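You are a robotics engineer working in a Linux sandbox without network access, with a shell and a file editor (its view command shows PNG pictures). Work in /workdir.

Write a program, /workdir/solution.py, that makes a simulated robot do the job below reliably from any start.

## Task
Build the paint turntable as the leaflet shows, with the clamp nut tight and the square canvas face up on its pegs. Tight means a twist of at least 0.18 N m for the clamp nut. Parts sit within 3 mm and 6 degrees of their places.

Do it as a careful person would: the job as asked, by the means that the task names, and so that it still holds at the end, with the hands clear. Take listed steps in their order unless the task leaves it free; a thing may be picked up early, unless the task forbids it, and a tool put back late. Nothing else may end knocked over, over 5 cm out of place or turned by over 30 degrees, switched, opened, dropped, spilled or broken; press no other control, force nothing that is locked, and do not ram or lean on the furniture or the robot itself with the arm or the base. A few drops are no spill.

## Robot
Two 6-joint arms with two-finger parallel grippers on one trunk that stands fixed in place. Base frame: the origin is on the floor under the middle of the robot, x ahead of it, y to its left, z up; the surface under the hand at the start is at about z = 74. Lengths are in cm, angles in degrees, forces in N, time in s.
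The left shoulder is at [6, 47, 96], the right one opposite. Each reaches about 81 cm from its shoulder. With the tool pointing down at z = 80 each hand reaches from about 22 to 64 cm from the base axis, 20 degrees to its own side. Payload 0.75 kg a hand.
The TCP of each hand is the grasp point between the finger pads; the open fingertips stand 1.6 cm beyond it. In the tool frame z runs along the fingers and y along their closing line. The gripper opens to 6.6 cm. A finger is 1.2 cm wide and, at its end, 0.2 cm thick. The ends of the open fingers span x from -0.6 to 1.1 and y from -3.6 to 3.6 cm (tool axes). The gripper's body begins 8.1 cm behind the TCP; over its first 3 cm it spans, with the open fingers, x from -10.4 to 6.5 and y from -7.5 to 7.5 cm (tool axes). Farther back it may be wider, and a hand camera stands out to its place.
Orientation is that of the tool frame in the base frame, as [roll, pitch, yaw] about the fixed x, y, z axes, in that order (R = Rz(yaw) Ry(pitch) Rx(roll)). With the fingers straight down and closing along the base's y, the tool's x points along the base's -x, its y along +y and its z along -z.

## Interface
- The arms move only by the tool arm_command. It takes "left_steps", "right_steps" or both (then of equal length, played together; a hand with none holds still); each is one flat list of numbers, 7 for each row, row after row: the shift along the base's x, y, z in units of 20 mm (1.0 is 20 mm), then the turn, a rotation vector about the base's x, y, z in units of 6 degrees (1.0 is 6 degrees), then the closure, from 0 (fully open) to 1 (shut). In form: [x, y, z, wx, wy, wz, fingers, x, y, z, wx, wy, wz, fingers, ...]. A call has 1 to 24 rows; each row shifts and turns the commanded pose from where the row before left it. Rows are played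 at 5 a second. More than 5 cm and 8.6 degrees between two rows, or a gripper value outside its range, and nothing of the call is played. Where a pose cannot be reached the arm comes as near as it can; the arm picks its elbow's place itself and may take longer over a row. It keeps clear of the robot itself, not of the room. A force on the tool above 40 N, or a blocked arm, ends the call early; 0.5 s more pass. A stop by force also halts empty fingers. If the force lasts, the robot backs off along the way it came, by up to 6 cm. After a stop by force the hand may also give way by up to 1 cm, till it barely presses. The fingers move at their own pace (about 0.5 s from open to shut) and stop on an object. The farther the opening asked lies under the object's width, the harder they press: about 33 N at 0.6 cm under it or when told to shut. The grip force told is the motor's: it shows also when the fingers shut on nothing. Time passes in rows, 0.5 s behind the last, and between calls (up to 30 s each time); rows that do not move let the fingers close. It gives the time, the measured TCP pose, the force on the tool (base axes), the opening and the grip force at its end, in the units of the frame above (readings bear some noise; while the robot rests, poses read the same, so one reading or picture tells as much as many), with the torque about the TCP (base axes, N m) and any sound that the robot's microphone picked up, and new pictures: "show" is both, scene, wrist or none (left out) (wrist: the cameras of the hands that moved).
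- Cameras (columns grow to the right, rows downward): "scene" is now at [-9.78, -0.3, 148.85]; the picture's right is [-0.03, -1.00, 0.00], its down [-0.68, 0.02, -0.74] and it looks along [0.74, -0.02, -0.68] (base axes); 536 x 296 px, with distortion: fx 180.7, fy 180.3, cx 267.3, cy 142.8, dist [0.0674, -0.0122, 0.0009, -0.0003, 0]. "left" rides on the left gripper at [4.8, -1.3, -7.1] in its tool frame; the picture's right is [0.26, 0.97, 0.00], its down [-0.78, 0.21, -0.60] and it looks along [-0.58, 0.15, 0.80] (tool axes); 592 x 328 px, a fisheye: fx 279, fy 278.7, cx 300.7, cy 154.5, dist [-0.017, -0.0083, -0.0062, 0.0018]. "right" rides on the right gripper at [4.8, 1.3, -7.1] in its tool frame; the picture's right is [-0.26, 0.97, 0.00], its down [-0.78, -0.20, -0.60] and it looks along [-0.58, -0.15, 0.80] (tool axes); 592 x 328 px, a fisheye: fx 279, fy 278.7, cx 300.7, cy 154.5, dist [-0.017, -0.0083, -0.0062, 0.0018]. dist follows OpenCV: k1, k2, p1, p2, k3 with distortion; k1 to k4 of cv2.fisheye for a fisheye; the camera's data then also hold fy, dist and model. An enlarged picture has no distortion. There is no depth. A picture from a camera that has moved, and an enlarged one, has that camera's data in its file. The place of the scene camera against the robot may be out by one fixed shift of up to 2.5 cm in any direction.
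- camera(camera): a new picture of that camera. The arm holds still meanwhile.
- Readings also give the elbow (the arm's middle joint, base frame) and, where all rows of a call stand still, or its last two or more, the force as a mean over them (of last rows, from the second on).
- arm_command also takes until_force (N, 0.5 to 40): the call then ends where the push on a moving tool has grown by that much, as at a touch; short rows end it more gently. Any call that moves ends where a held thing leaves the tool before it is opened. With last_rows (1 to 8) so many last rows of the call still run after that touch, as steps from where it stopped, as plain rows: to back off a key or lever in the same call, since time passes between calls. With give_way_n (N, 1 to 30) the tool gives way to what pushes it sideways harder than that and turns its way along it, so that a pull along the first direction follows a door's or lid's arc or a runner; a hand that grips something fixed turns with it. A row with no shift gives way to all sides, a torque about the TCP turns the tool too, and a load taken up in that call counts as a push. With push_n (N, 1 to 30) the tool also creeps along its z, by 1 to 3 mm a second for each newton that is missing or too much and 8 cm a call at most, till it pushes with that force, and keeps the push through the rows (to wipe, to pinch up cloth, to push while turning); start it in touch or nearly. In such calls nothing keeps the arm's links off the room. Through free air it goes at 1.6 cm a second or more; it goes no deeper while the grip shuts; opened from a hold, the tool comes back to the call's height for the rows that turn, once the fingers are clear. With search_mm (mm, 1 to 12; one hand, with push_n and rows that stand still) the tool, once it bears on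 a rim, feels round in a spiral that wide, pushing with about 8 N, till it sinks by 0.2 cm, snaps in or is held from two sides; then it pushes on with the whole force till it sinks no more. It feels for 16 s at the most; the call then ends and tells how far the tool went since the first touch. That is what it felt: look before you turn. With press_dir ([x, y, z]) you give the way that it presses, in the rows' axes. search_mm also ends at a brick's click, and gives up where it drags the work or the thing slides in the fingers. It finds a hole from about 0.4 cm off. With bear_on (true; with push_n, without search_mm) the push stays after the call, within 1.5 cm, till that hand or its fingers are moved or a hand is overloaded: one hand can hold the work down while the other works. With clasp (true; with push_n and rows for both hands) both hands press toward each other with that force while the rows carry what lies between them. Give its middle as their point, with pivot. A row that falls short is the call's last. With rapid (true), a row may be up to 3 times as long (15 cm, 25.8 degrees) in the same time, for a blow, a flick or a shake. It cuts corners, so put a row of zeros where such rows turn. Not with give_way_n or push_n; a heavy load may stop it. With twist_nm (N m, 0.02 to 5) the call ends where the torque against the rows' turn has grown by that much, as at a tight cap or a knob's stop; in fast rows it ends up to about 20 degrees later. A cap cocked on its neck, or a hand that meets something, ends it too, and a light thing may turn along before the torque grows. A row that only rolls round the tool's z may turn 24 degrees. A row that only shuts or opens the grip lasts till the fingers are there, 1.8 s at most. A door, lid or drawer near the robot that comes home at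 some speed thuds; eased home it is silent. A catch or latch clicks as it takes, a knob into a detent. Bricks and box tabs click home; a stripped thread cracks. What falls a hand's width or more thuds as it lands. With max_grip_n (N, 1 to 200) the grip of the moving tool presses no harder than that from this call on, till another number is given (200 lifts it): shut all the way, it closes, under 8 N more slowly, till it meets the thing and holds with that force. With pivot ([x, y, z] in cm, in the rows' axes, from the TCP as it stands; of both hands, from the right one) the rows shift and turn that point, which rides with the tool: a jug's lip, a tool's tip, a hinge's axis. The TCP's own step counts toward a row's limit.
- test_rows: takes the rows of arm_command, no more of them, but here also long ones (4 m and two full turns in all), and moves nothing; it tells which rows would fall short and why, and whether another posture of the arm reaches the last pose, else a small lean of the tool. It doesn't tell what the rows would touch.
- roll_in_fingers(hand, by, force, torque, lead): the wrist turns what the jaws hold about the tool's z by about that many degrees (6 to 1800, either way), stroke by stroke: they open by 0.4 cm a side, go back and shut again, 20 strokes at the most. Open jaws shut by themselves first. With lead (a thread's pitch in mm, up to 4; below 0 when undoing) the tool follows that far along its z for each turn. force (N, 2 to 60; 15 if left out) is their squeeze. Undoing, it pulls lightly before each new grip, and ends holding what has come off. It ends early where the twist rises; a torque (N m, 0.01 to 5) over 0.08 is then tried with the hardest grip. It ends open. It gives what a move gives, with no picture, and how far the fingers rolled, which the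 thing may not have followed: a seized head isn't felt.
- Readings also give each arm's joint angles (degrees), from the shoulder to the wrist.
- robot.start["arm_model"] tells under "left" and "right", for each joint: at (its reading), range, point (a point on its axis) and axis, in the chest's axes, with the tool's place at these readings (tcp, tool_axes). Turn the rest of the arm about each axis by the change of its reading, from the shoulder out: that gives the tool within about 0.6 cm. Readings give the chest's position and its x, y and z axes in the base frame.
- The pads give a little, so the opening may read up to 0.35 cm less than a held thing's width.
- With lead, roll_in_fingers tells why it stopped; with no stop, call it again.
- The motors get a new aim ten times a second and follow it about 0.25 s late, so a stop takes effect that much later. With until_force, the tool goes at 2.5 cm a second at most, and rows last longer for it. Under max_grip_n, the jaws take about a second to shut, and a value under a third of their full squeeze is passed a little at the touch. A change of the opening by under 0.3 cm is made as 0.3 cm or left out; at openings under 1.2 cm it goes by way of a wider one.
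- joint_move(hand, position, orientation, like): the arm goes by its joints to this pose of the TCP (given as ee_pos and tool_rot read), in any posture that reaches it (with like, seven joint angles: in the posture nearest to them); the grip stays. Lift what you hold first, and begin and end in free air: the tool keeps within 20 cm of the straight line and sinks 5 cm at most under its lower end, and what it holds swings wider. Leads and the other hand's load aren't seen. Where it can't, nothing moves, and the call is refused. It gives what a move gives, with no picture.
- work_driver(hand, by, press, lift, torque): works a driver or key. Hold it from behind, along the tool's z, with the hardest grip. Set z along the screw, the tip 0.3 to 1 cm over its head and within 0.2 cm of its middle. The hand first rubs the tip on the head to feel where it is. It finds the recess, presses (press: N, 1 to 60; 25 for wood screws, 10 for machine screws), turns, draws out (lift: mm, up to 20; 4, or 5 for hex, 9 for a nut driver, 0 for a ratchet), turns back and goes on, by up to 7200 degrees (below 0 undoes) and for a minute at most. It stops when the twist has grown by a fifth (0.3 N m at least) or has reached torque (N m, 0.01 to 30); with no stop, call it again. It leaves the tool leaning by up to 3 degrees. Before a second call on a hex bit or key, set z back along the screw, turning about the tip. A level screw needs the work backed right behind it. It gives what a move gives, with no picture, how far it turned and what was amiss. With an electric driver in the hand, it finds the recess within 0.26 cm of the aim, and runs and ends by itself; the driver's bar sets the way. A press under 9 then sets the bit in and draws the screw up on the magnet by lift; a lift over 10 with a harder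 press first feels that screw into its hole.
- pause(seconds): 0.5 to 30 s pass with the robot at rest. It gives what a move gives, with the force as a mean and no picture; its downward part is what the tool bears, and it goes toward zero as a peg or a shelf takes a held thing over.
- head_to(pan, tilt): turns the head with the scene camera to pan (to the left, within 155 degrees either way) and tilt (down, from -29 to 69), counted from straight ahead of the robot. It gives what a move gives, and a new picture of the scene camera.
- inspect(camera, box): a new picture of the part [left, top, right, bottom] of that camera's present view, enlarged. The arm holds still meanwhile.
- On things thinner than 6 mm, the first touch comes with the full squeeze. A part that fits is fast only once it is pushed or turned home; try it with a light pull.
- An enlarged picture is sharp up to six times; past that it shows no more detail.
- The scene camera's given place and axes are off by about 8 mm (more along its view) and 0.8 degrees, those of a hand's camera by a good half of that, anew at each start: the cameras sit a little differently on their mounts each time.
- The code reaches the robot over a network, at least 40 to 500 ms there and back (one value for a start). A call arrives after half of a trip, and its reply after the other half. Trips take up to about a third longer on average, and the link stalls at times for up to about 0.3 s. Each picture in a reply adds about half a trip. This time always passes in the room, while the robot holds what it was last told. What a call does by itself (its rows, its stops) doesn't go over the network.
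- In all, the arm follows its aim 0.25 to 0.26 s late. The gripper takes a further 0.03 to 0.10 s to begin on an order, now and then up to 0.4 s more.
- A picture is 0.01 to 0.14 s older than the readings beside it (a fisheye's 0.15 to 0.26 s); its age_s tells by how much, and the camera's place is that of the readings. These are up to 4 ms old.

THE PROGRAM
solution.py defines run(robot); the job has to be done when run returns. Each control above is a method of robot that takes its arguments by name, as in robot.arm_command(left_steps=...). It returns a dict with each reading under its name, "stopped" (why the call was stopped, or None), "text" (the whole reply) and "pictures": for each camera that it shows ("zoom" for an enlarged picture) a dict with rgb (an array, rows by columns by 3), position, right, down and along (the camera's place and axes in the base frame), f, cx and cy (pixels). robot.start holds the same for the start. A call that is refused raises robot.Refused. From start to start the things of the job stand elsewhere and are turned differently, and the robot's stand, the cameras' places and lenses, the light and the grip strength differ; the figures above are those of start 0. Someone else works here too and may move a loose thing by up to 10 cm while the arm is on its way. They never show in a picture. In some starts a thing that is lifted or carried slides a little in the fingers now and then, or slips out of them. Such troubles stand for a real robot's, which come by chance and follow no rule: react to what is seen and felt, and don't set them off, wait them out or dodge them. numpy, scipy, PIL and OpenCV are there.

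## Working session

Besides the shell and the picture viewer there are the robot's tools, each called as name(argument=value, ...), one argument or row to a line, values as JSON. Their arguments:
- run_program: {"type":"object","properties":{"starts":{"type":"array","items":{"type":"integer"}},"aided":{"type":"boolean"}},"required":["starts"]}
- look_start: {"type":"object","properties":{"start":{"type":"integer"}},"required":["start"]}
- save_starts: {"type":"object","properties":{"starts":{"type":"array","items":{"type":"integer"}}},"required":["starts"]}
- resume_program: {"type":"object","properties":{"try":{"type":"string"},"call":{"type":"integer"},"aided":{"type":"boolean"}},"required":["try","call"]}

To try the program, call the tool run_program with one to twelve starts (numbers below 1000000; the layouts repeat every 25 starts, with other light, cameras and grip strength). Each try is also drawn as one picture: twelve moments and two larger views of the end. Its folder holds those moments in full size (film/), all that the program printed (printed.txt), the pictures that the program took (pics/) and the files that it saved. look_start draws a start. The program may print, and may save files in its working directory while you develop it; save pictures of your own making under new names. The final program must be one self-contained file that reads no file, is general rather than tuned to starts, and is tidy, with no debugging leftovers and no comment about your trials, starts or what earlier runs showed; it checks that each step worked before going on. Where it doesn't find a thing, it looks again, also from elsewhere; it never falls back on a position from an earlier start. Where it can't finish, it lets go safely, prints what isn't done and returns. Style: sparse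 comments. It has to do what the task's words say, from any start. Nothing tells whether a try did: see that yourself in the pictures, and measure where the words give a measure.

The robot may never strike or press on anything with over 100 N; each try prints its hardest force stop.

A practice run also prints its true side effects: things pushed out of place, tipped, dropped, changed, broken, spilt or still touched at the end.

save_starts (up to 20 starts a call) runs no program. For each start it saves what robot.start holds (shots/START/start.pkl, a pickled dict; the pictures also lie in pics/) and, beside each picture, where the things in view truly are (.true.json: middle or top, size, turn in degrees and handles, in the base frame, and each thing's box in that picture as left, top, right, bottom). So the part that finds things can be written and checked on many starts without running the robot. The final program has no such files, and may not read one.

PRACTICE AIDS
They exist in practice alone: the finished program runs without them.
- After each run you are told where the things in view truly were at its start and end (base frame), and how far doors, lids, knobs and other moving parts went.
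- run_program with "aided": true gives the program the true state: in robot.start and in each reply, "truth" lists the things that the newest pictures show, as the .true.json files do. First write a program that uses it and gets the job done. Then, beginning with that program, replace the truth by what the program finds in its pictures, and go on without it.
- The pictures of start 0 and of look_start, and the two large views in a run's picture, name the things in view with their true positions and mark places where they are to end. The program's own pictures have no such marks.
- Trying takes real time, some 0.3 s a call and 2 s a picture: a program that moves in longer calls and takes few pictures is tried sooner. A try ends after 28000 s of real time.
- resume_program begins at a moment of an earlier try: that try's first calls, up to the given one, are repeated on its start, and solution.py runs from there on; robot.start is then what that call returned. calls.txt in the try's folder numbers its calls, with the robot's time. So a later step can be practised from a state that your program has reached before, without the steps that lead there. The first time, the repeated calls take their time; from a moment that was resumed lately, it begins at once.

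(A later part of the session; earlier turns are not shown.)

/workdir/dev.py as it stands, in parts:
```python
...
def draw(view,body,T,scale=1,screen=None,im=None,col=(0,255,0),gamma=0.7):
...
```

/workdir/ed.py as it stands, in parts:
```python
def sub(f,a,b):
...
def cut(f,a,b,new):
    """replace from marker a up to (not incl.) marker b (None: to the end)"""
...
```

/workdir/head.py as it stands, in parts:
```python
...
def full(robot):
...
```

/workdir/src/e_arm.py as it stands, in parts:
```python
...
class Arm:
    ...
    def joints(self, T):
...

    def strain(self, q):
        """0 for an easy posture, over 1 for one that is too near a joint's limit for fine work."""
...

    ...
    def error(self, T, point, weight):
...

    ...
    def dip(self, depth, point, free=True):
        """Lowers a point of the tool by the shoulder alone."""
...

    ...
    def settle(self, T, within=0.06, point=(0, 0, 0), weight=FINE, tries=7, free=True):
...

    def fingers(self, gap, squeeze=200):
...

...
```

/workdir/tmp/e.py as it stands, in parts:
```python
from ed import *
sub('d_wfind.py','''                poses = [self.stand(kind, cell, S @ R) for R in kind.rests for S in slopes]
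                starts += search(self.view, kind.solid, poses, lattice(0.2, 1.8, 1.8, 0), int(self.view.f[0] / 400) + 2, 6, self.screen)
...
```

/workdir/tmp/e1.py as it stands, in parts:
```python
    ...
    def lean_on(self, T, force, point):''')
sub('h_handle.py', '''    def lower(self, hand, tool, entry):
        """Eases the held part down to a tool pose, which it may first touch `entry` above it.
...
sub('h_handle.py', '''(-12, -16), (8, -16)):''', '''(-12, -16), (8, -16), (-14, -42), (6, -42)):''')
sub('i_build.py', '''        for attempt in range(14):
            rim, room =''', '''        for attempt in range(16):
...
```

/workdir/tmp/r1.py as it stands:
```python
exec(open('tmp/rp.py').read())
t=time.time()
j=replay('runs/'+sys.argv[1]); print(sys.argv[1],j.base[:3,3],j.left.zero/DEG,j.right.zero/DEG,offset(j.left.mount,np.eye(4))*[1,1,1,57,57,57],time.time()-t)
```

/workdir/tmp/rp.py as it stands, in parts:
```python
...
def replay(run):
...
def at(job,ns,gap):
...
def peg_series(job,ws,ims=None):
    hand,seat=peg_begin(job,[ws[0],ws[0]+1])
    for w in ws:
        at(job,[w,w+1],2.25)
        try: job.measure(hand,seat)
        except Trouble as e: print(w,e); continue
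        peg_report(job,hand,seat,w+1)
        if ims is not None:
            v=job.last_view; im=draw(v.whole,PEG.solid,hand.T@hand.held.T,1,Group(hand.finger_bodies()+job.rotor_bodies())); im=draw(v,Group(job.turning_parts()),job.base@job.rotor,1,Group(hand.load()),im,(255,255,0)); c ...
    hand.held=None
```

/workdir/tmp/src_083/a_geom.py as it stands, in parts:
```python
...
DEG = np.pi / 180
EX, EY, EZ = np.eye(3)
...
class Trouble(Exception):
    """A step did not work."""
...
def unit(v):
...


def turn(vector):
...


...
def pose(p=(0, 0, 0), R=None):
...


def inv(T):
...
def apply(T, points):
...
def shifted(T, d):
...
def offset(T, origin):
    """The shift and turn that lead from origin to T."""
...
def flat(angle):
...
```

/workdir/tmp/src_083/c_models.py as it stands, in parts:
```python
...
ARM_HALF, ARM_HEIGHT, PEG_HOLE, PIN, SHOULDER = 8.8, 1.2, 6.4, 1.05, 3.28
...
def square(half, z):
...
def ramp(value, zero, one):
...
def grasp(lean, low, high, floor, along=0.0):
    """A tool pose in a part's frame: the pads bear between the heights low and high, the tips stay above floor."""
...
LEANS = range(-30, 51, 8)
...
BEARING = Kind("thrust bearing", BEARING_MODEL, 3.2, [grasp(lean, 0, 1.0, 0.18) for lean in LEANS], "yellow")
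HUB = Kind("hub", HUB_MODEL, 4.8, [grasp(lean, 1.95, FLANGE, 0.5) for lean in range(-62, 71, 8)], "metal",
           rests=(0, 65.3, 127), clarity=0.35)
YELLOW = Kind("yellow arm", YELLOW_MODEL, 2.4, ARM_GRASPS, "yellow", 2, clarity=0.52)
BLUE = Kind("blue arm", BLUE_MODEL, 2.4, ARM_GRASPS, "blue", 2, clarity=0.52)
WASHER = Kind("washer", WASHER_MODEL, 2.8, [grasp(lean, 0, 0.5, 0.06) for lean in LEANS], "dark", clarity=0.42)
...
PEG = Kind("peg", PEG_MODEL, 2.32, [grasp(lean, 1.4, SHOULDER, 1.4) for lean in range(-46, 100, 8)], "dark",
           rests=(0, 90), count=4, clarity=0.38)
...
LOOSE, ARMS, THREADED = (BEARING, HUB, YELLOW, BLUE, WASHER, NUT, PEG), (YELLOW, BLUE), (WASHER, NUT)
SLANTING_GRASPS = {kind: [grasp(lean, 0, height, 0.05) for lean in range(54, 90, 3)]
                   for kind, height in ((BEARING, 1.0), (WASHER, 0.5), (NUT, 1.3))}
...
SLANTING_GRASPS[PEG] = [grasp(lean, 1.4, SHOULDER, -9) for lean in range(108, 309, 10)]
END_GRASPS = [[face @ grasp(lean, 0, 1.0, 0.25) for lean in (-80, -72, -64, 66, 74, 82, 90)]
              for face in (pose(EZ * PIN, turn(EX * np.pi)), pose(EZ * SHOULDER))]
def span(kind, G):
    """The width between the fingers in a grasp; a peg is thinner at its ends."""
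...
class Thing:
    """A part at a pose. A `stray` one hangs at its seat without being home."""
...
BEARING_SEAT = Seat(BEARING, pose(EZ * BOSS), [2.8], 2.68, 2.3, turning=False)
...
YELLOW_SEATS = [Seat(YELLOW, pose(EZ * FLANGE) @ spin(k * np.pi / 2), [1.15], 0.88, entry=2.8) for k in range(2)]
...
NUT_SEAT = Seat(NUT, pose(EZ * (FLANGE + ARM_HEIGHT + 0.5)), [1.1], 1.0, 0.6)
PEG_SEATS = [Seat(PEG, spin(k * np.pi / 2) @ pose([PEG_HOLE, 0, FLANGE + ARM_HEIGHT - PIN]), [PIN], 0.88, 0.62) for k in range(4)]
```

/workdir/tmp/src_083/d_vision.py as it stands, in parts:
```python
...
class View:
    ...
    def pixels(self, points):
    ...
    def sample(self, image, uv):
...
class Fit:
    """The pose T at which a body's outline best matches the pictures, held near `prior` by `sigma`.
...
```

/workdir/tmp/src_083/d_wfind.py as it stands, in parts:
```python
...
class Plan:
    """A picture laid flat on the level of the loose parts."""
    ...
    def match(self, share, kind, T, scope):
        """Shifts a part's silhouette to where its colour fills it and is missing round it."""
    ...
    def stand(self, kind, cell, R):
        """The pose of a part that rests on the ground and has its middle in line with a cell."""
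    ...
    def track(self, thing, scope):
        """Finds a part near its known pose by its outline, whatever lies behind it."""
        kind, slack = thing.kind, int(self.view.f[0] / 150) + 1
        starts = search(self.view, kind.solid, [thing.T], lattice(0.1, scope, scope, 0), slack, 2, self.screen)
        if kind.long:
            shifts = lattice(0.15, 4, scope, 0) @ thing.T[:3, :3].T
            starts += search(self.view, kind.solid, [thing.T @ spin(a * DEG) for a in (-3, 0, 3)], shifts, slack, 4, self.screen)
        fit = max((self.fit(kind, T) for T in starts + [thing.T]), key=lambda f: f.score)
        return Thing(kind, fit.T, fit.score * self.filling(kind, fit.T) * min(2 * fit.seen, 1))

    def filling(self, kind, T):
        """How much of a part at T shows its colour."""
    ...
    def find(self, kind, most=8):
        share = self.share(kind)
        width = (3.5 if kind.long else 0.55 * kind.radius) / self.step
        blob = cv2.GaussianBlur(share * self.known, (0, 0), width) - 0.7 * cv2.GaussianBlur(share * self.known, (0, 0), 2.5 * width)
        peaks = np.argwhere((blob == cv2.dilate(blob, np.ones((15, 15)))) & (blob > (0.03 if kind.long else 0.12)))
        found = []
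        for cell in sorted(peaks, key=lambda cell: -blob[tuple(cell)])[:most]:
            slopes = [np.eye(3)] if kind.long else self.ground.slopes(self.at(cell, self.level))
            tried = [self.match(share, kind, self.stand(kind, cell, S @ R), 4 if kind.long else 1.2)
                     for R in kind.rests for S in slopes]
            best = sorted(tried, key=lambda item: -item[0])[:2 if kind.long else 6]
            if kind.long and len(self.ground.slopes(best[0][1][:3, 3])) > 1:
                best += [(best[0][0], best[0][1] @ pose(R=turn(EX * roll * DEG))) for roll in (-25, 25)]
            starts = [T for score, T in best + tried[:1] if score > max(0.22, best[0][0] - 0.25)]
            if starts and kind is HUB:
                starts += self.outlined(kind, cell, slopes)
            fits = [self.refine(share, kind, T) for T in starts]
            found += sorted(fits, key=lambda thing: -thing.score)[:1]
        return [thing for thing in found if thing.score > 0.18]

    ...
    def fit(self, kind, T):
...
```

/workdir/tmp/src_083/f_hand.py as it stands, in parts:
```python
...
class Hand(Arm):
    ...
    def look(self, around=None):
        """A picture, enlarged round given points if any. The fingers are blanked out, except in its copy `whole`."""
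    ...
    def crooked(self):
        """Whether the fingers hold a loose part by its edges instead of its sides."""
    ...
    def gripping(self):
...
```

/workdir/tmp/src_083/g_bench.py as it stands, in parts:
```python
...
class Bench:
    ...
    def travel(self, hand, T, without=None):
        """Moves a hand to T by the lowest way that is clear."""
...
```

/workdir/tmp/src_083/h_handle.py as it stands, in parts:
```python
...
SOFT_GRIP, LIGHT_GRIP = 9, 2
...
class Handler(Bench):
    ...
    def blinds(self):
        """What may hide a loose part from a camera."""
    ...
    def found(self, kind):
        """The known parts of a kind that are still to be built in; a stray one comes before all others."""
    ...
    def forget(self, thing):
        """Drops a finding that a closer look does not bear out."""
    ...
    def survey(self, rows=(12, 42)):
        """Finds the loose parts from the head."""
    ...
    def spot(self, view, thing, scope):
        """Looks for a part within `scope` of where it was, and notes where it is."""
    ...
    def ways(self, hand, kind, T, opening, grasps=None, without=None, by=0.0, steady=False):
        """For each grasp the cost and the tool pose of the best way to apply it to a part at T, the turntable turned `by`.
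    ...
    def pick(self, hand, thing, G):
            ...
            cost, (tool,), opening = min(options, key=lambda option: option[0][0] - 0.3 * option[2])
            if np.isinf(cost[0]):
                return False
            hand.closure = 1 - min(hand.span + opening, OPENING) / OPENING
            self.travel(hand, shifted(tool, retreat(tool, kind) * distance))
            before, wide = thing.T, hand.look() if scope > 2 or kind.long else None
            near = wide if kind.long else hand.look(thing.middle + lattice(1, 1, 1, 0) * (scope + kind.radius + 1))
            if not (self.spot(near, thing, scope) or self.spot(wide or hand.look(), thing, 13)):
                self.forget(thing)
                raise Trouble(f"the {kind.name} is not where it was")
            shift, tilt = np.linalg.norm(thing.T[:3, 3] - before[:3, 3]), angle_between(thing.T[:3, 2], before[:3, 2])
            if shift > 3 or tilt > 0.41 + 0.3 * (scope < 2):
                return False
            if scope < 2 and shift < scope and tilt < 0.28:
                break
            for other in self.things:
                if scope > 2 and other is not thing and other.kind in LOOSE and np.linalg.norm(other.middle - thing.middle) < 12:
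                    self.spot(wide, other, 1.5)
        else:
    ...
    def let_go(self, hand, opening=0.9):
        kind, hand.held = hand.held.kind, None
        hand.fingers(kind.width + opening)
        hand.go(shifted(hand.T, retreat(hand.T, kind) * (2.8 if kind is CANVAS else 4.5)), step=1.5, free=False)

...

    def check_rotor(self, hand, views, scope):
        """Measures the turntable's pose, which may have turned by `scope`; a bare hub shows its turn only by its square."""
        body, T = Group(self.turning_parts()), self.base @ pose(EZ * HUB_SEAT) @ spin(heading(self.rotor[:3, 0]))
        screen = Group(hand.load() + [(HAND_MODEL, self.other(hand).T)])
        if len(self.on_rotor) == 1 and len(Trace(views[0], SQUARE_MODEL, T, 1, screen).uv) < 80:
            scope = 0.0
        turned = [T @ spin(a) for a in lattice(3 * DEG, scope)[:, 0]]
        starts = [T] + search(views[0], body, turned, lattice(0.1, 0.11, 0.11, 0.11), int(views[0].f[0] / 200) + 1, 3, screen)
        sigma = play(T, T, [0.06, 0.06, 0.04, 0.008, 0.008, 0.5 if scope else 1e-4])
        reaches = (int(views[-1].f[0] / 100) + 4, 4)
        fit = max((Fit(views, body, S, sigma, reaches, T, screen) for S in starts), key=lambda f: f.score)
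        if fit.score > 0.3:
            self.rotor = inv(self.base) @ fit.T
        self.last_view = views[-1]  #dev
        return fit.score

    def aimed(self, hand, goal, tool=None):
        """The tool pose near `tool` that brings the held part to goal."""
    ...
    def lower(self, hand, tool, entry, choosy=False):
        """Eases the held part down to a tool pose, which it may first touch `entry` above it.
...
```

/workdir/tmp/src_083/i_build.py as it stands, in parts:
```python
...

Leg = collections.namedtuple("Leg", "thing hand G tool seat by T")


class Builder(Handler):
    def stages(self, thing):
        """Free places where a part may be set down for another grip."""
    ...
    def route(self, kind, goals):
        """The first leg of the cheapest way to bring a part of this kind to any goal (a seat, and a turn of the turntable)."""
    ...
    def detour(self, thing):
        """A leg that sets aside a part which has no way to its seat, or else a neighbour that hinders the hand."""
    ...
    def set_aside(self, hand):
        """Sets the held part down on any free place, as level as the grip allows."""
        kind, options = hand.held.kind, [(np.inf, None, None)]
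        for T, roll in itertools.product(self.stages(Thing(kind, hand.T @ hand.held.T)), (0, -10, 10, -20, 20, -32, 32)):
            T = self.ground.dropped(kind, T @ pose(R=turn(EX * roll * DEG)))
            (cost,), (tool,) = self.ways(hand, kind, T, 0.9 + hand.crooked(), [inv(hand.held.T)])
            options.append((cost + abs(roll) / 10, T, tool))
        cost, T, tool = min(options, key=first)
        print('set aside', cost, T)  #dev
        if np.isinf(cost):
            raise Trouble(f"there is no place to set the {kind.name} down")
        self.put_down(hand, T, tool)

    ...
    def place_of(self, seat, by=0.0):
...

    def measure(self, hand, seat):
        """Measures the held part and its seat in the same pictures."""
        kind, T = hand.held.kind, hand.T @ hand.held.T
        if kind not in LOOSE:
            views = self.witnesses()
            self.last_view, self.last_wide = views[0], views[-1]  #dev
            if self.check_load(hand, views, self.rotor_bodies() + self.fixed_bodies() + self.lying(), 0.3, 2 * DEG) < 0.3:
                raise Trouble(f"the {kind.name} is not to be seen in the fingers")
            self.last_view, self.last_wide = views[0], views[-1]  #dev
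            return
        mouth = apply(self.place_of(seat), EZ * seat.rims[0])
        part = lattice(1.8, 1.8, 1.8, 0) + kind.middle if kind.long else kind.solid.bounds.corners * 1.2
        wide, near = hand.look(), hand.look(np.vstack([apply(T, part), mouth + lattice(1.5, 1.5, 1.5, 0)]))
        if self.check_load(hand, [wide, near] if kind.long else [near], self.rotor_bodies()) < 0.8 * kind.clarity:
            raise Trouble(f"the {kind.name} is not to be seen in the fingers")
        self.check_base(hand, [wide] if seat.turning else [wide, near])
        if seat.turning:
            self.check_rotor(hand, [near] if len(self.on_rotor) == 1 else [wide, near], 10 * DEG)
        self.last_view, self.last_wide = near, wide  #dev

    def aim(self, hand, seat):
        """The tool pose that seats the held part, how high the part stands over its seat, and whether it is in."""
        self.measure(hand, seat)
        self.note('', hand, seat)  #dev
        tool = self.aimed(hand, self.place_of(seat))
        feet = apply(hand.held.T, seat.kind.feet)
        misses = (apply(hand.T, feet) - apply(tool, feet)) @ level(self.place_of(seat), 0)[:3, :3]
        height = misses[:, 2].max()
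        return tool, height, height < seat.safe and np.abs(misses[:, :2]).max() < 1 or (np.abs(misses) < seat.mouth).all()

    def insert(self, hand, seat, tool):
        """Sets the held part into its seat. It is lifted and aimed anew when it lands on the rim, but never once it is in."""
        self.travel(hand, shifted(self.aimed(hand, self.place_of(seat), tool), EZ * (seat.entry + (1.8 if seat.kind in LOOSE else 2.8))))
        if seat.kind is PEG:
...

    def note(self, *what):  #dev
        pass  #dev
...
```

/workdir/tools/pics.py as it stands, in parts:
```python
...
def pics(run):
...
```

View /workdir/tmp/m.png

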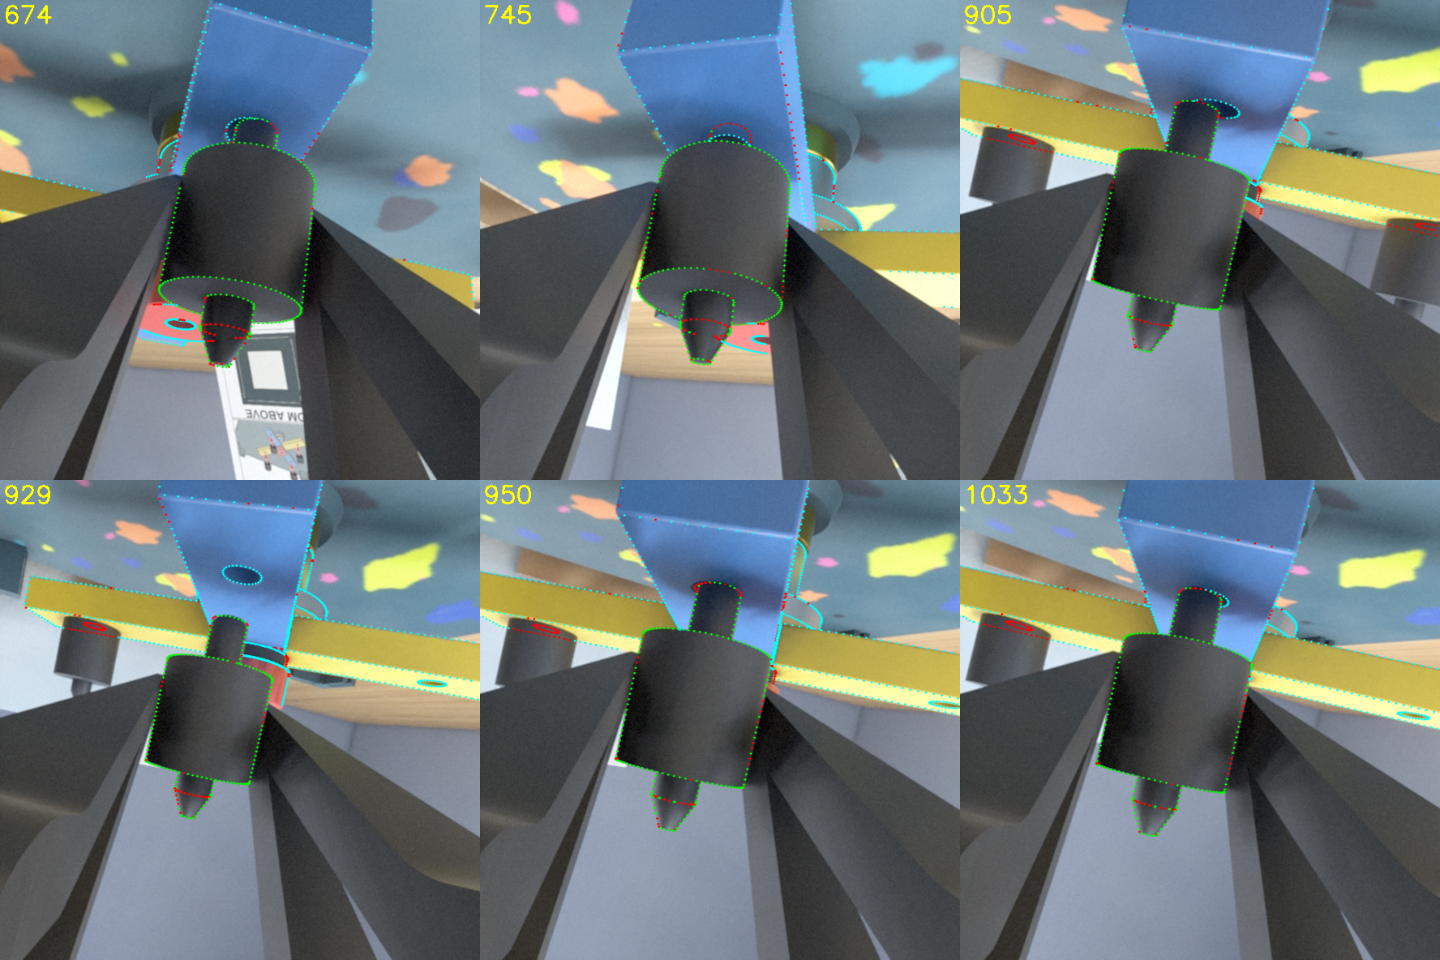

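```bash
cd /workdir && cat > tmp/r4.py <<'EOF'
exec(open('tmp/rp.py').read())
def survey_at(j,ns):
    j.robot.queue=list(ns); j.park=lambda *h: None; j.survey()
def try_spot(j,n,thing,gap=4.4):
    hand=at(j,[n],gap); v=hand.look(); kind=thing.kind
    plan=Plan(v,thing.middle,np.full(2,3+kind.radius+2.5),j.ground,j.blinds(),0.12)
    f=plan.find(kind,4); t=plan.track(thing,0.8); fit=plan.fit(kind,t.T)
    print(n,'find',[(round(o.score,2),o.middle-thing.middle) for o in f],'track %.2f'%t.score,t.middle-thing.middle,'fit %.2f seen %.2f fill %.2f'%(fit.score,fit.seen,plan.filling(kind,t.T)))
    return v,t,plan
EOF
cat > tmp/r5.py <<'EOF'
exec(open('tmp/r4.py').read())
j=replay('runs/083_start242'); j.on_base=[Thing(BEARING,BEARING_SEAT.T)]; j.on_rotor=[Thing(HUB,pose())]
survey_at(j,[241,242,243,244]); y=j.found(YELLOW)[0]; print(y.middle,y.score)
for n in (230,246):
    v,t,plan=try_spot(j,n,y)
    uv=v.pixels(apply(t.T,np.array([(x,0.7,1.2) for x in np.arange(-8,8.1,2)])))
    print(v.sample(v.rgb,uv[None])[0].tolist())
    uv=v.pixels(apply(t.T,np.array([(x,2.7,0) for x in np.arange(-8,8.1,4)])))
    print(v.sample(v.rgb,uv[None])[0].tolist())
cv2.imwrite('tmp/m.png',draw(v,YELLOW.solid,t.T,2,gamma=1))
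EOF
python - < tmp/r5.py & python - 082_start207 < tmp/r1.py; wait; python - <<'EOF'
import sys; sys.path.insert(0,'/workdir')
from tools.pics import pics
p=pics('/workdir/runs/082_start207')
L=[l.split() for l in open('/workdir/runs/082_start207/calls.txt')]
print([int(l[0]) for l in L if l[-1]=='pause'])
print([(k,p[k].split('_')[-1][0]) for k in p if 200<k<340])
EOF
```

```text
[50.62 24.81 75.46] 0.8236202279143872
230 find [] track 0.19 [-0.08  0.71  0.09] fit 0.81 seen 0.86 fill 0.23
[[233, 212, 115], [237, 224, 135], [239, 233, 158], [240, 238, 176], [233, 205, 103], [241, 238, 197], [244, 241, 208], [246, 242, 215], [242, 239, 218]]
[[213, 192, 154], [231, 213, 176], [241, 231, 202], [240, 223, 190], [241, 228, 196]]
246 find [] track 0.20 [-0.08  0.78 -0.  ] fit 0.77 seen 0.88 fill 0.26
[[213, 193, 103], [217, 205, 122], [216, 210, 140], [218, 214, 159], [214, 183, 95], [219, 216, 180], [224, 220, 194], [227, 223, 205], [225, 221, 206]]
[[192, 173, 136], [211, 196, 161], [221, 213, 185], [214, 201, 170], [221, 212, 185]]
082_start207 [45.51 -4.   74.9 ] [ 0.29 -0.3   0.27  0.06  1.84  0.1 ] [ 1.15  0.61 -0.67 -4.32  1.95  0.18] [-0.29 -0.36  0.3  -0.01  0.05  0.06] 20.70205521583557
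[10, 13, 16, 31, 34, 37, 213, 216, 230, 233, 247, 250, 264, 267, 281, 284, 571, 572, 573, 681, 684, 912, 913]
[(202, 'l'), (203, 'z'), (208, 'l'), (210, 'l'), (212, 'l'), (218, 'z'), (220, 'r'), (222, 'z'), (223, 'z'), (224, 'z'), (225, 'z'), (227, 'l'), (229, 'l'), (235, 'z'), (237, 'r'), (239, 'z'), (240, 'z'), (241, 'z'), (242, 'z'), (244, 'l'), (246, 'l'), (252, 'z'), (254, 'r'), (256, 'z'), (257, 'z'), (258, 'z'), (259, 'z'), (261, 'l'), (263, 'l'), (269, 'z'), (271, 'r'), (273, 'z'), (274, 'z'), (275, 'z'), (276, 'z'), (278, 'l'), (280, 'l'), (286, 'z'), (288, 'r'), (290, 'z'), (291, 'z'), (292, 'z'), (293, 'z'), (295, 'l'), (297, 'l'), (307, 'l'), (309, 'l'), (310, 'z'), (317, 'l'), (318, 'z'), (323, 'l'), (324, 'z'), (329, 'l'), (330, 'z'), (337, 'l'), (338, 'z')]
```

View /workdir/tmp/m.png

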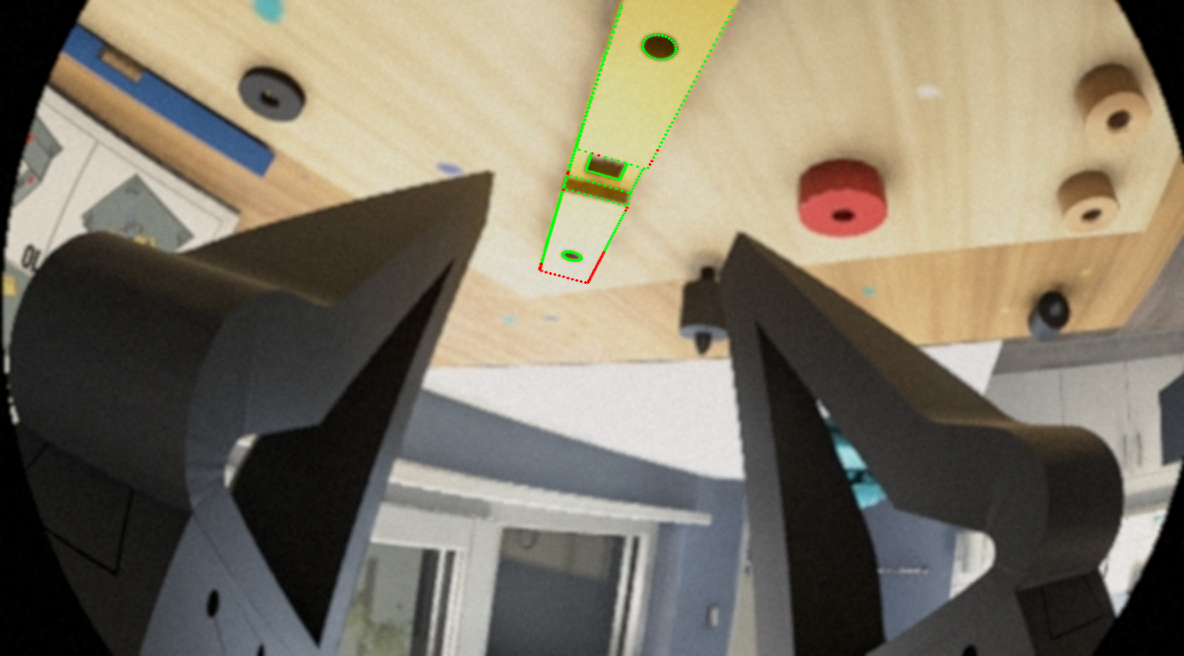

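```bash
cd /workdir && cat > tmp/r5.py <<'EOF'
exec(open('tmp/r4.py').read())
j=replay('runs/082_start207'); j.on_base=[Thing(BEARING,BEARING_SEAT.T)]; j.on_rotor=[Thing(HUB,pose()),Thing(YELLOW,YELLOW_SEATS[0].T)]
survey_at(j,[222,223,224,225]); y=j.found(BLUE)[0]; print(y.middle,y.score); ims=[]
for n in (227,229,246,297):
    v,t,plan=try_spot(j,n,y); ims.append(draw(v,BLUE.solid,t.T,1.2,gamma=1))
cv2.imwrite('tmp/m.png',np.vstack([np.hstack(ims[:2]),np.hstack(ims[2:])]))
EOF
python - < tmp/r5.py; sed -n 38,66p src/c_models.py; sed -n 103,125p src/c_models.py; sed -n 166,180p src/c_models.py
```

```text
[56.54 28.22 75.43] 0.7975540934813533
227 find [(np.float64(0.25), array([ 0.11,  0.43, -0.04]))] track 0.39 [ 0.12  0.43 -0.04] fit 0.88 seen 0.81 fill 0.45
229 find [] track 0.21 [ 0.24  0.55 -0.07] fit 0.94 seen 0.31 fill 0.36
246 find [] track 0.18 [ 0.24  0.54 -0.06] fit 0.93 seen 0.30 fill 0.32
297 find [(np.float64(0.34), array([ 0.27,  0.58, -0.07]))] track 0.34 [ 0.27  0.58 -0.07] fit 0.81 seen 0.94 fill 0.42
ARM_HALF, ARM_HEIGHT, PEG_HOLE, PIN, SHOULDER = 8.8, 1.2, 6.4, 1.05, 3.28
FLANGE, SQUARE, STUD = 2.5, 3.65, 5.3
WALL_HALF, WALL_HEIGHT, CANVAS_HALF, CANVAS_HEIGHT = 11.95, 11.0, 7.6, 1.66


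def square(half, z):
    return loop([(half, half, z), (half, -half, z), (-half, -half, z), (-half, half, z)], FINE_STEP)


def ring_model(height, radius, bevel, bore, chamfer):
    rims = [circle(EZ * z, r, 0.05) for z, r in ((chamfer, bore), (height - chamfer, bore), (height, bore + chamfer))]
    body = Round(0, height - bevel, radius, radius, bore, chamfer)
    return Solid([body, Round(height - bevel, height, radius, radius - bevel, bore + chamfer)], rims, 0.07)


def arm_model(z0, z1):
    ends = [Block((side * 1.24, -1.2, 0), (side * ARM_HALF, 1.2, ARM_HEIGHT - 0.02)) for side in (-1, 1)]
    holes = [circle([x, 0, z], 0.416, FINE_STEP) for x in (-PEG_HOLE, PEG_HOLE) for z in (0, ARM_HEIGHT - 0.02)]
    return Solid(ends + [Block((-1.24, -1.2, z0), (1.24, 1.2, z1))], holes + [square(0.63, z0), square(0.63, z1)], 0.2)


BEARING_MODEL = ring_model(1.0, 1.6, 0.07, 0.635, 0.105)
WASHER_MODEL = ring_model(0.49, 1.4, 0.05, 0.43, 0.06)
NUT_MODEL = Solid([Round(0, 1.3, 1.572, 1.572, 0.43, 0.01)], [circle(EZ * z, 0.43, 0.04) for z in (0, 1.3)], 0.07)
HUB_MODEL = Solid([Round(0, 1.95, 1.5), Round(1.95, FLANGE, 2.4), Round(SQUARE, 5.13, 0.375), Round(5.13, STUD, 0.375, 0.26)],
                  step=FINE_STEP)
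SQUARE_MODEL = Solid([Hull([(x * half, y * half, z) for half, z in ((0.6, FLANGE), (0.6, 3.53), (0.49, SQUARE))
                            for x in (-1, 1) for y in (-1, 1)], True)], step=0.05)
PEG_MODEL = Solid([Round(0, PIN, 0.38), Round(PIN, SHOULDER, 1.15), Round(SHOULDER, 3.76, 0.4), Round(3.76, 4.3, 0.4, 0.15)],
FINGERTIP = np.array([0.2, 0, 1.7])
PAD = np.array([(x, 0, z) for z in np.linspace(0.3, 1.7, 15) for x in np.linspace(0.36 * z - 0.91, 0.88 - 0.105 * z, 9)])


def grasp(lean, low, high, floor, along=0.0):
    """A tool pose in a part's frame: the pads bear between the heights low and high, the tips stay above floor."""
    R = tool_axes(0, lean * DEG)
    pad = PAD @ R.T
    z = max(floor - pad[:, 2].min(), (low + high) / 2 - pad[:, 2].mean())
    bearing = pad[np.abs(z + pad[:, 2] - (low + high) / 2) < (high - low) / 2]
    return pose([along - bearing[:, 0].mean(), 0, z], R)


class Kind:
    """A sort of part. Its origin is the middle of its underside as built in.

    It looks the same after 1/`fold` of a turn (0: after any), lies still at the tilts `rests`,
    is held across `width` by any of `grasps`, and from close by shows at least the share `clarity` of its outline.
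    """

    def __init__(self, name, solid, width, grasps, colour=None, fold=0, rests=(0,), count=1, clarity=0.25):
        self.name, self.solid, self.width, self.grasps = name, solid, width, grasps
        self.colour, self.fold, self.count, self.clarity = colour, fold, count, clarity


def span(kind, G):
    """The width between the fingers in a grasp; a peg is thinner at its ends."""
    return 0.78 if any(G is other for grasps in END_GRASPS for other in grasps) else kind.width


class Thing:
    """A part at a pose. A `stray` one hangs at its seat without being home."""

    def __init__(self, kind, T, score=1.0, stray=False):
        self.kind, self.T, self.score, self.stray = kind, T, score, stray

    @property
    def middle(self):
```

View /workdir/tmp/m.png

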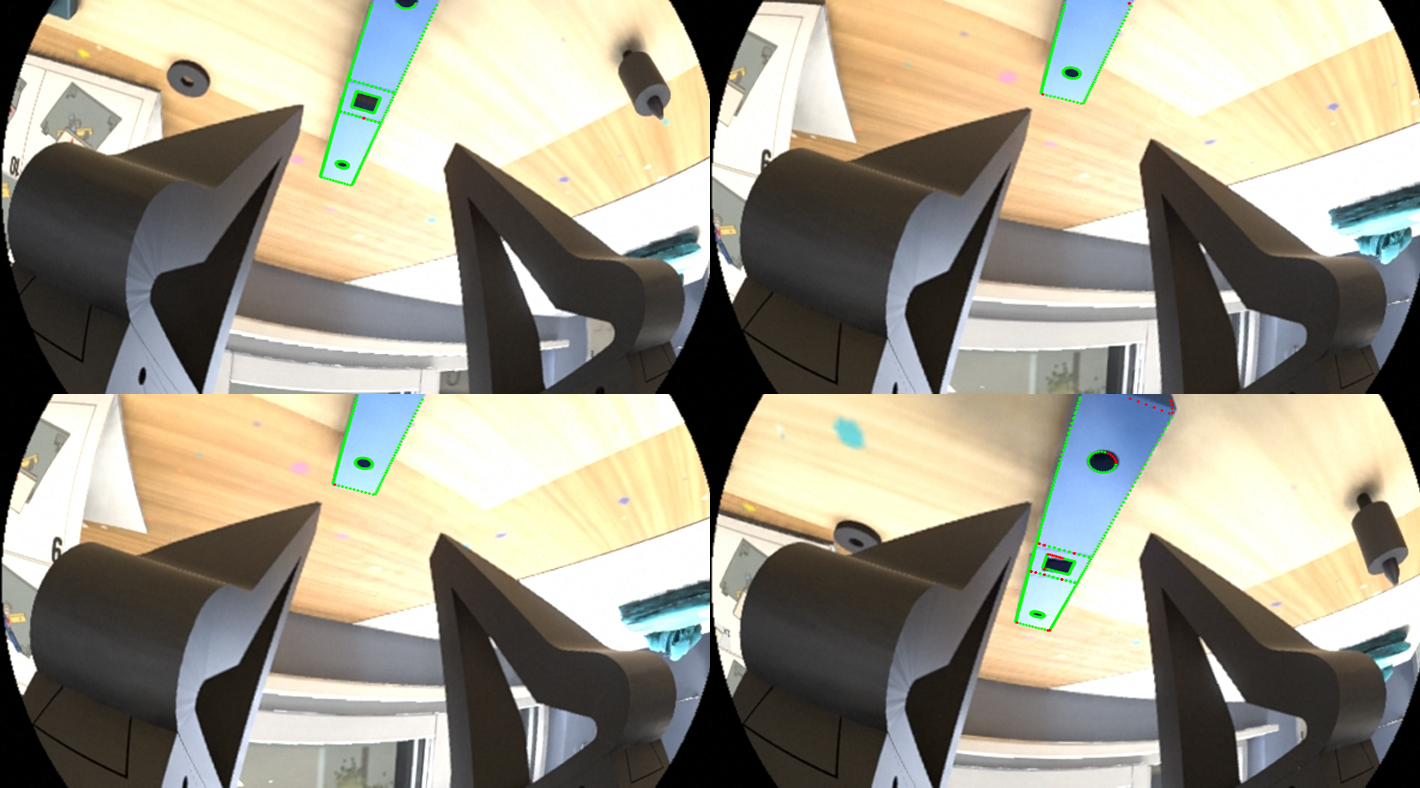

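```bash
cd /workdir && cat > tmp/e2.py <<'EOF'
from ed import *
# outline outweighs a washed-out colour
sub('d_wfind.py', '''        """Finds a part near its known pose by its outline, whatever lies behind it."""''',
 '''        """Finds a part near its known pose by its outline. A clear outline counts even where glare pales the colour."""''')
sub('d_wfind.py', '''        return Thing(kind, fit.T, fit.score * self.filling(kind, fit.T) * min(2 * fit.seen, 1))
''', '''        filling = max(self.filling(kind, fit.T), 0.8 * ramp(fit.score, 0.48, 0.75))
        return Thing(kind, fit.T, fit.score * filling * min(2 * fit.seen, 1))
''')
sub('h_handle.py', '''                self.forget(thing)
                raise Trouble(f"the {kind.name} is not where it was")''', '''                self.forget(thing)
                self.blunders += [tool] * kind.long
                raise Trouble(f"the {kind.name} is not where it was")''')
# arms on edge
sub('d_wfind.py', '''            starts = [T for score, T in best + tried[:1]''', '''            if kind.long:
                score, T = max((self.match(share, kind, self.stand(kind, cell, R @ ON_EDGE[:3, :3]), 4) for R in kind.rests), key=first)
                best += [(score, T), (score, T @ pose(EZ * ARM_HEIGHT, turn(EX * np.pi)))]
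            starts = [T for score, T in best + tried[:1]''')
sub('c_models.py', '''END_GRASPS = [''', '''ON_EDGE = pose([0, 1.2, ARM_HEIGHT / 2], turn(EX * np.pi / 2))
SLANTING_GRASPS[YELLOW] = SLANTING_GRASPS[BLUE] = [ON_EDGE @ S @ grasp(lean, 1.3, 2.4, 1.3, along)
                                                   for S in BLUE.turns for lean in LEANS for along in (-2.9, 2.9)]
END_GRASPS = [''')
sub('c_models.py', '''    """The width between the fingers in a grasp; a peg is thinner at its ends."""
''', '''    """The width between the fingers in a grasp; an arm on edge is thinner, and so is a peg at its ends."""
    if kind in ARMS and abs(G[2, 1]) > 0.85:
        return ARM_HEIGHT
''')
sub('h_handle.py', '''        kind, hand.held = hand.held.kind, None
        hand.fingers(kind.width + opening)''', '''        kind, G, hand.held = hand.held.kind, inv(hand.held.T), None
        hand.fingers(span(kind, G) + opening)''')
sub('i_build.py', '''        for T, roll in itertools.product(self.stages(Thing(kind, hand.T @ hand.held.T)), (0, -10, 10, -20, 20, -32, 32)):''',
'''        rolls = (-42, 42, -50, 50) if span(kind, inv(hand.held.T)) < kind.width else (0, -10, 10, -20, 20, -32, 32)
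        for T, roll in itertools.product(self.stages(Thing(kind, hand.T @ hand.held.T)), rolls):''')
# pegs
sub('h_handle.py', '''    def check_rotor(self, hand, views, scope):
        """Measures the turntable's pose, which may have turned by `scope`; a bare hub shows its turn only by its square."""''',
'''    def check_rotor(self, hand, views, scope, rocks=(np.eye(4),)):
        """Measures the turntable, which may have turned by `scope` and rocked; a bare hub shows its turn only by its square."""''')
sub('h_handle.py', '''        fit = max((Fit(views, body, S, sigma, reaches, T, screen) for S in starts), key=lambda f: f.score)
        if fit.score > 0.3:''', '''        fit = max((Fit(views, body, S @ rock, sigma, reaches, T @ rock, screen) for S in starts for rock in rocks), key=lambda f: f.score)
        if fit.score > 0.3:''')
sub('i_build.py', '''    def measure(self, hand, seat):''', '''    def measure(self, hand, seat, rocks):''')
sub('i_build.py', '''[wide, near], 10 * DEG)
''', '''[wide, near], 10 * DEG, rocks)
''')
sub('i_build.py', '''    def aim(self, hand, seat):''', '''    def aim(self, hand, seat, rocks=(np.eye(4),)):''')
sub('i_build.py', '''        self.measure(hand, seat)
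''', '''        self.measure(hand, seat, rocks)
''')
cut('i_build.py', '''    def insert(self''', '''    def note(self''', '''    def sink(self, hand, seat, lenient):
        """Lowers a part further if it has found its way in. Returns what `aim` does."""
        tool, height, entered = self.aim(hand, seat)
        if entered and height > seat.rest + 0.2:
            self.lower(hand, shifted(tool, seat.rest * EZ), np.inf)
            if seat.kind is WASHER and height > seat.safe:
                tool, height, entered = self.aim(hand, seat)
                entered = height < seat.safe + 0.1 or entered and lenient
        return tool, height, entered

    def sink_peg(self, hand, seat):
        """Dips a peg only as far as the turntable can rock away under it: a hard landing throws the other pegs out."""
        out = unit(seat.T[:3, 3] * [1, 1, 0])

        def rocked(angle):
            return pose(FULCRUM * out, turn(np.cross(EZ, out) * angle)) @ pose(-FULCRUM * out)

        for dips_left in range(3, -1, -1):
            tool, height, entered = self.aim(hand, seat, [rocked(a * DEG) for a in (0, 1.7, 3.3)])
            miss, angle = np.linalg.norm(hand.error(tool, hand.held.T[:3, 3], 1)[:2]), -self.rotor[2, :3] @ out
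            sunk, self.rotor = angle * (PEG_HOLE - FULCRUM), self.rotor @ rocked(-angle)
            print('peg h %.2f miss %.2f sunk %.2f' % (height, miss, sunk), entered)  #dev
            if height < seat.rest + 0.14 or sunk > 0.17 or miss > 0.3 or not dips_left:
                break
            hand.dip(min(height - seat.rest, FREE_ROCK + 0.05 - sunk), hand.held.T[:3, 3], False)
        return self.aimed(hand, self.place_of(seat)), height, entered and (miss < 0.3 or height < seat.rest + 0.14)

    def insert(self, hand, seat, tool):
        """Sets the held part into its seat. It is lifted and aimed anew when it lands on the rim, but never once it is in."""
        kind = seat.kind
        self.travel(hand, shifted(self.aimed(hand, self.place_of(seat), tool), EZ * (seat.entry + (1.8 if kind in LOOSE else 2.8))))
        if kind is PEG:
            hand.fingers(0, LIGHT_GRIP)
        (tool, height, _), grip = self.aim(hand, seat), hand.held.T
        if seat.entry > seat.rims[0]:
            hand.settle(shifted(tool, EZ * (seat.entry + 0.45)), 0.14, hand.held.T[:3, 3])
            self.lower(hand, shifted(tool, EZ * (seat.rims[0] + 0.4)), seat.entry - seat.rims[0] - 0.4)
        drifts = [np.zeros(3)]
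        for attempt in range(16):
            rim, room = (seat.rims[0], 0.45) if height > seat.rims[0] - 0.25 or len(seat.rims) == 1 else (seat.rims[1], 0.33)
            probe = rim - FREE_ROCK if kind is PEG else max(seat.rest, (rim if kind in ARMS else seat.safe) - 0.5)
            if attempt or seat.entry == seat.rims[0]:
                hand.settle(shifted(tool, EZ * (rim + room)), 0.12, hand.held.T[:3, 3], (1, 1, 0.3 + 0.4 * bool(attempt)) + kind.lever)
            tool, landings = self.aim(hand, seat)[0], len(drifts) - 1
            aside = flat(2.4 * landings) * 0.025 * np.sqrt(max(landings - 2, 0)) - np.mean(drifts, 0).clip(-0.1, 0.1)
            if not self.lower(hand, shifted(tool, aside + probe * EZ), rim - probe, kind in (WASHER, PEG) and attempt < landings + 4):
                continue
            tool, height, entered = self.sink_peg(hand, seat) if kind is PEG else self.sink(hand, seat, landings > 1)
            if entered:
                return
            if np.linalg.norm(offset(hand.held.T, grip)[3:]) > 24 * DEG:
                break
            drifts.append(-hand.error(tool, hand.held.T[:3, 3], 1)[:3] * [1, 1, 0] - aside)
            if kind is PEG:
                hand.dip(height - PIN - 0.7, hand.held.T[:3, 3], False)
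        raise Trouble(f"the {kind.name} does not go in")

''')
sub('i_build.py', '''Leg = collections.namedtuple("Leg", "thing hand G tool seat by T")
''', '''Leg = collections.namedtuple("Leg", "thing hand G tool seat by T")
FULCRUM, FREE_ROCK = 1.8, 0.22  # where the turntable tips on its bearing, and how far a peg's hole can sink so
''')
sub('c_models.py', "[PIN], 0.88, 0.62)", "[PIN], 0.94, 0.62)")
EOF
python - < tmp/e2.py && grep -n "self.measure(\|self.aim(" src/*.py && sed -i 's/job.measure(hand,seat)/job.measure(hand,seat,(np.eye(4),))/' tmp/rp.py && cat > tmp/r6.py <<'EOF'
exec(open('tmp/r4.py').read())
j=replay('runs/083_start270'); j.on_base=[Thing(BEARING,BEARING_SEAT.T)]; j.on_rotor=[Thing(HUB,pose())]
j.robot.queue=[191]; j.robot.told={h:j.robot.told[h] for h in j.robot.told}
t0=time.time(); survey_at(j,[218,219,220,221]); y=j.found(YELLOW)[0]; print(y.middle,y.score,y.T[:3,2],j.found(BLUE)[0].T[:3,2],time.time()-t0); ims=[]
for n in (223,242,199,203,207):
    hand=at(j,[n],4.4); v=hand.look(); t=Thing(YELLOW,y.T); j.things=[o for o in j.things if o.kind is not YELLOW]+[t]
    t0=time.time(); ok=j.spot(v,t,3 if n>220 else 13); print(n,ok,t.middle,'%.2f'%t.score,t.T[:3,2],'%.1fs'%(time.time()-t0)); ims.append(draw(v,YELLOW.solid,t.T,1,gamma=1))
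    plan=Plan(v,t.middle,np.full(2,14),j.ground,j.blinds(),0.12)
    print('    flip %.2f %.2f'%(plan.fit(YELLOW,t.T).score,plan.fit(YELLOW,t.T@pose(EZ*1.2,turn(EX*np.pi))).score))
ims.append(ims[0]*0); cv2.imwrite('tmp/m.png',np.vstack([np.hstack(ims[:3]),np.hstack(ims[3:])]))
j.things=[o for o in j.things if o.kind is not YELLOW]+[y]
t0=time.time(); print('route',j.route(YELLOW,[(s,0.0) for s in YELLOW_SEATS])); leg=j.detour(y); print(leg and (leg.hand.name,leg.G),time.time()-t0)
h=leg.hand; c,(tool,)=j.ways(h,YELLOW,y.T,2.0,[leg.G],y); print(c,tool,span(YELLOW,leg.G))
h.held=Thing(YELLOW,inv(leg.G)); h.gap=1.05; h.span=1.2; h.read=h.joints(shifted(tool,4.5*EZ)); j.things.remove(y); print(h.crooked(),h.gripping())
j.put_down=lambda hand,T,tool: print('   put',apply(T,YELLOW.middle),T[:3,2],tool[:3,2],hand.strain(hand.joints(tool)))
t0=time.time(); j.set_aside(h); print(time.time()-t0)
EOF
python - < tmp/r6.py
```

```text
src/i_build.py:249:        self.measure(hand, seat, rocks)
src/i_build.py:259:        tool, height, entered = self.aim(hand, seat)
src/i_build.py:263:                tool, height, entered = self.aim(hand, seat)
src/i_build.py:275:            tool, height, entered = self.aim(hand, seat, [rocked(a * DEG) for a in (0, 1.7, 3.3)])
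src/i_build.py:290:        (tool, height, _), grip = self.aim(hand, seat), hand.held.T
src/i_build.py:300:            tool, landings = self.aim(hand, seat)[0], len(drifts) - 1
src/k_panels.py:79:            self.aim(hand, seat)
[55.98 37.22 75.96] 0.7077509967554825 [0.83 0.56 0.01] [0.01 0.02 1.  ] 6.327349662780762
223 True [55.39 37.18 76.22] 0.71 [0.81 0.58 0.03] 0.4s
    flip 0.88 0.85
242 True [55.38 37.15 76.21] 0.82 [ 0.81  0.58 -0.  ] 0.4s
    flip 0.90 0.88
199 True [56.16 37.14 76.11] 0.49 [0.98 0.18 0.03] 0.5s
    flip 0.76 0.70
203 True [56.47 37.29 76.05] 0.63 [0.98 0.17 0.01] 0.7s
    flip 0.81 0.69
207 True [56.37 37.28 76.04] 0.62 [0.98 0.17 0.02] 0.5s
    flip 0.81 0.72
route inf 2
route None
snatch yellow arm [ inf  inf  inf  inf  inf  inf  inf  inf  inf  inf  inf  inf  inf  inf  inf  inf  inf  inf  inf  inf  inf  inf  inf  inf  inf  inf  inf  inf  inf  inf  inf  inf  inf  inf  inf  inf  inf  inf  inf
  inf  inf  inf  inf  inf 3.76  inf 2.69  inf 1.9  3.37 1.88 2.4  1.89 1.88 1.93 1.92 2.01 1.99 2.12 2.1  2.26 2.24 2.43 2.61 2.6   inf 2.18 2.16 2.12 2.1  2.07 2.05 2.04 2.03 2.12 2.03 2.94 2.06
 4.03 2.34  inf 3.3   inf 4.46  inf  inf  inf  inf]
('left', array([[-1.  ,  0.  ,  0.03,  3.  ],
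       [ 0.03,  0.  ,  1.  , -1.82],
       [-0.  ,  1.  , -0.  ,  0.6 ],
       [ 0.  ,  0.  ,  0.  ,  1.  ]])) 0.1295778751373291
[0.08] [[-0.56  0.83  0.04 57.65]
 [ 0.83  0.56 -0.05 34.77]
 [-0.06  0.01 -1.   77.86]
 [ 0.    0.    0.    1.  ]] 1.2
True True
set aside 6.249043925570653 [[ 0.   -0.74  0.67 46.5 ]
 [ 1.    0.   -0.   24.85]
 [ 0.    0.67  0.74 75.7 ]
 [ 0.    0.    0.    1.  ]]
   put [46.9  24.85 76.14] [ 0.67 -0.    0.74] [ 0.74 -0.03 -0.67] 0.019114445224311504
0.0639197826385498
```

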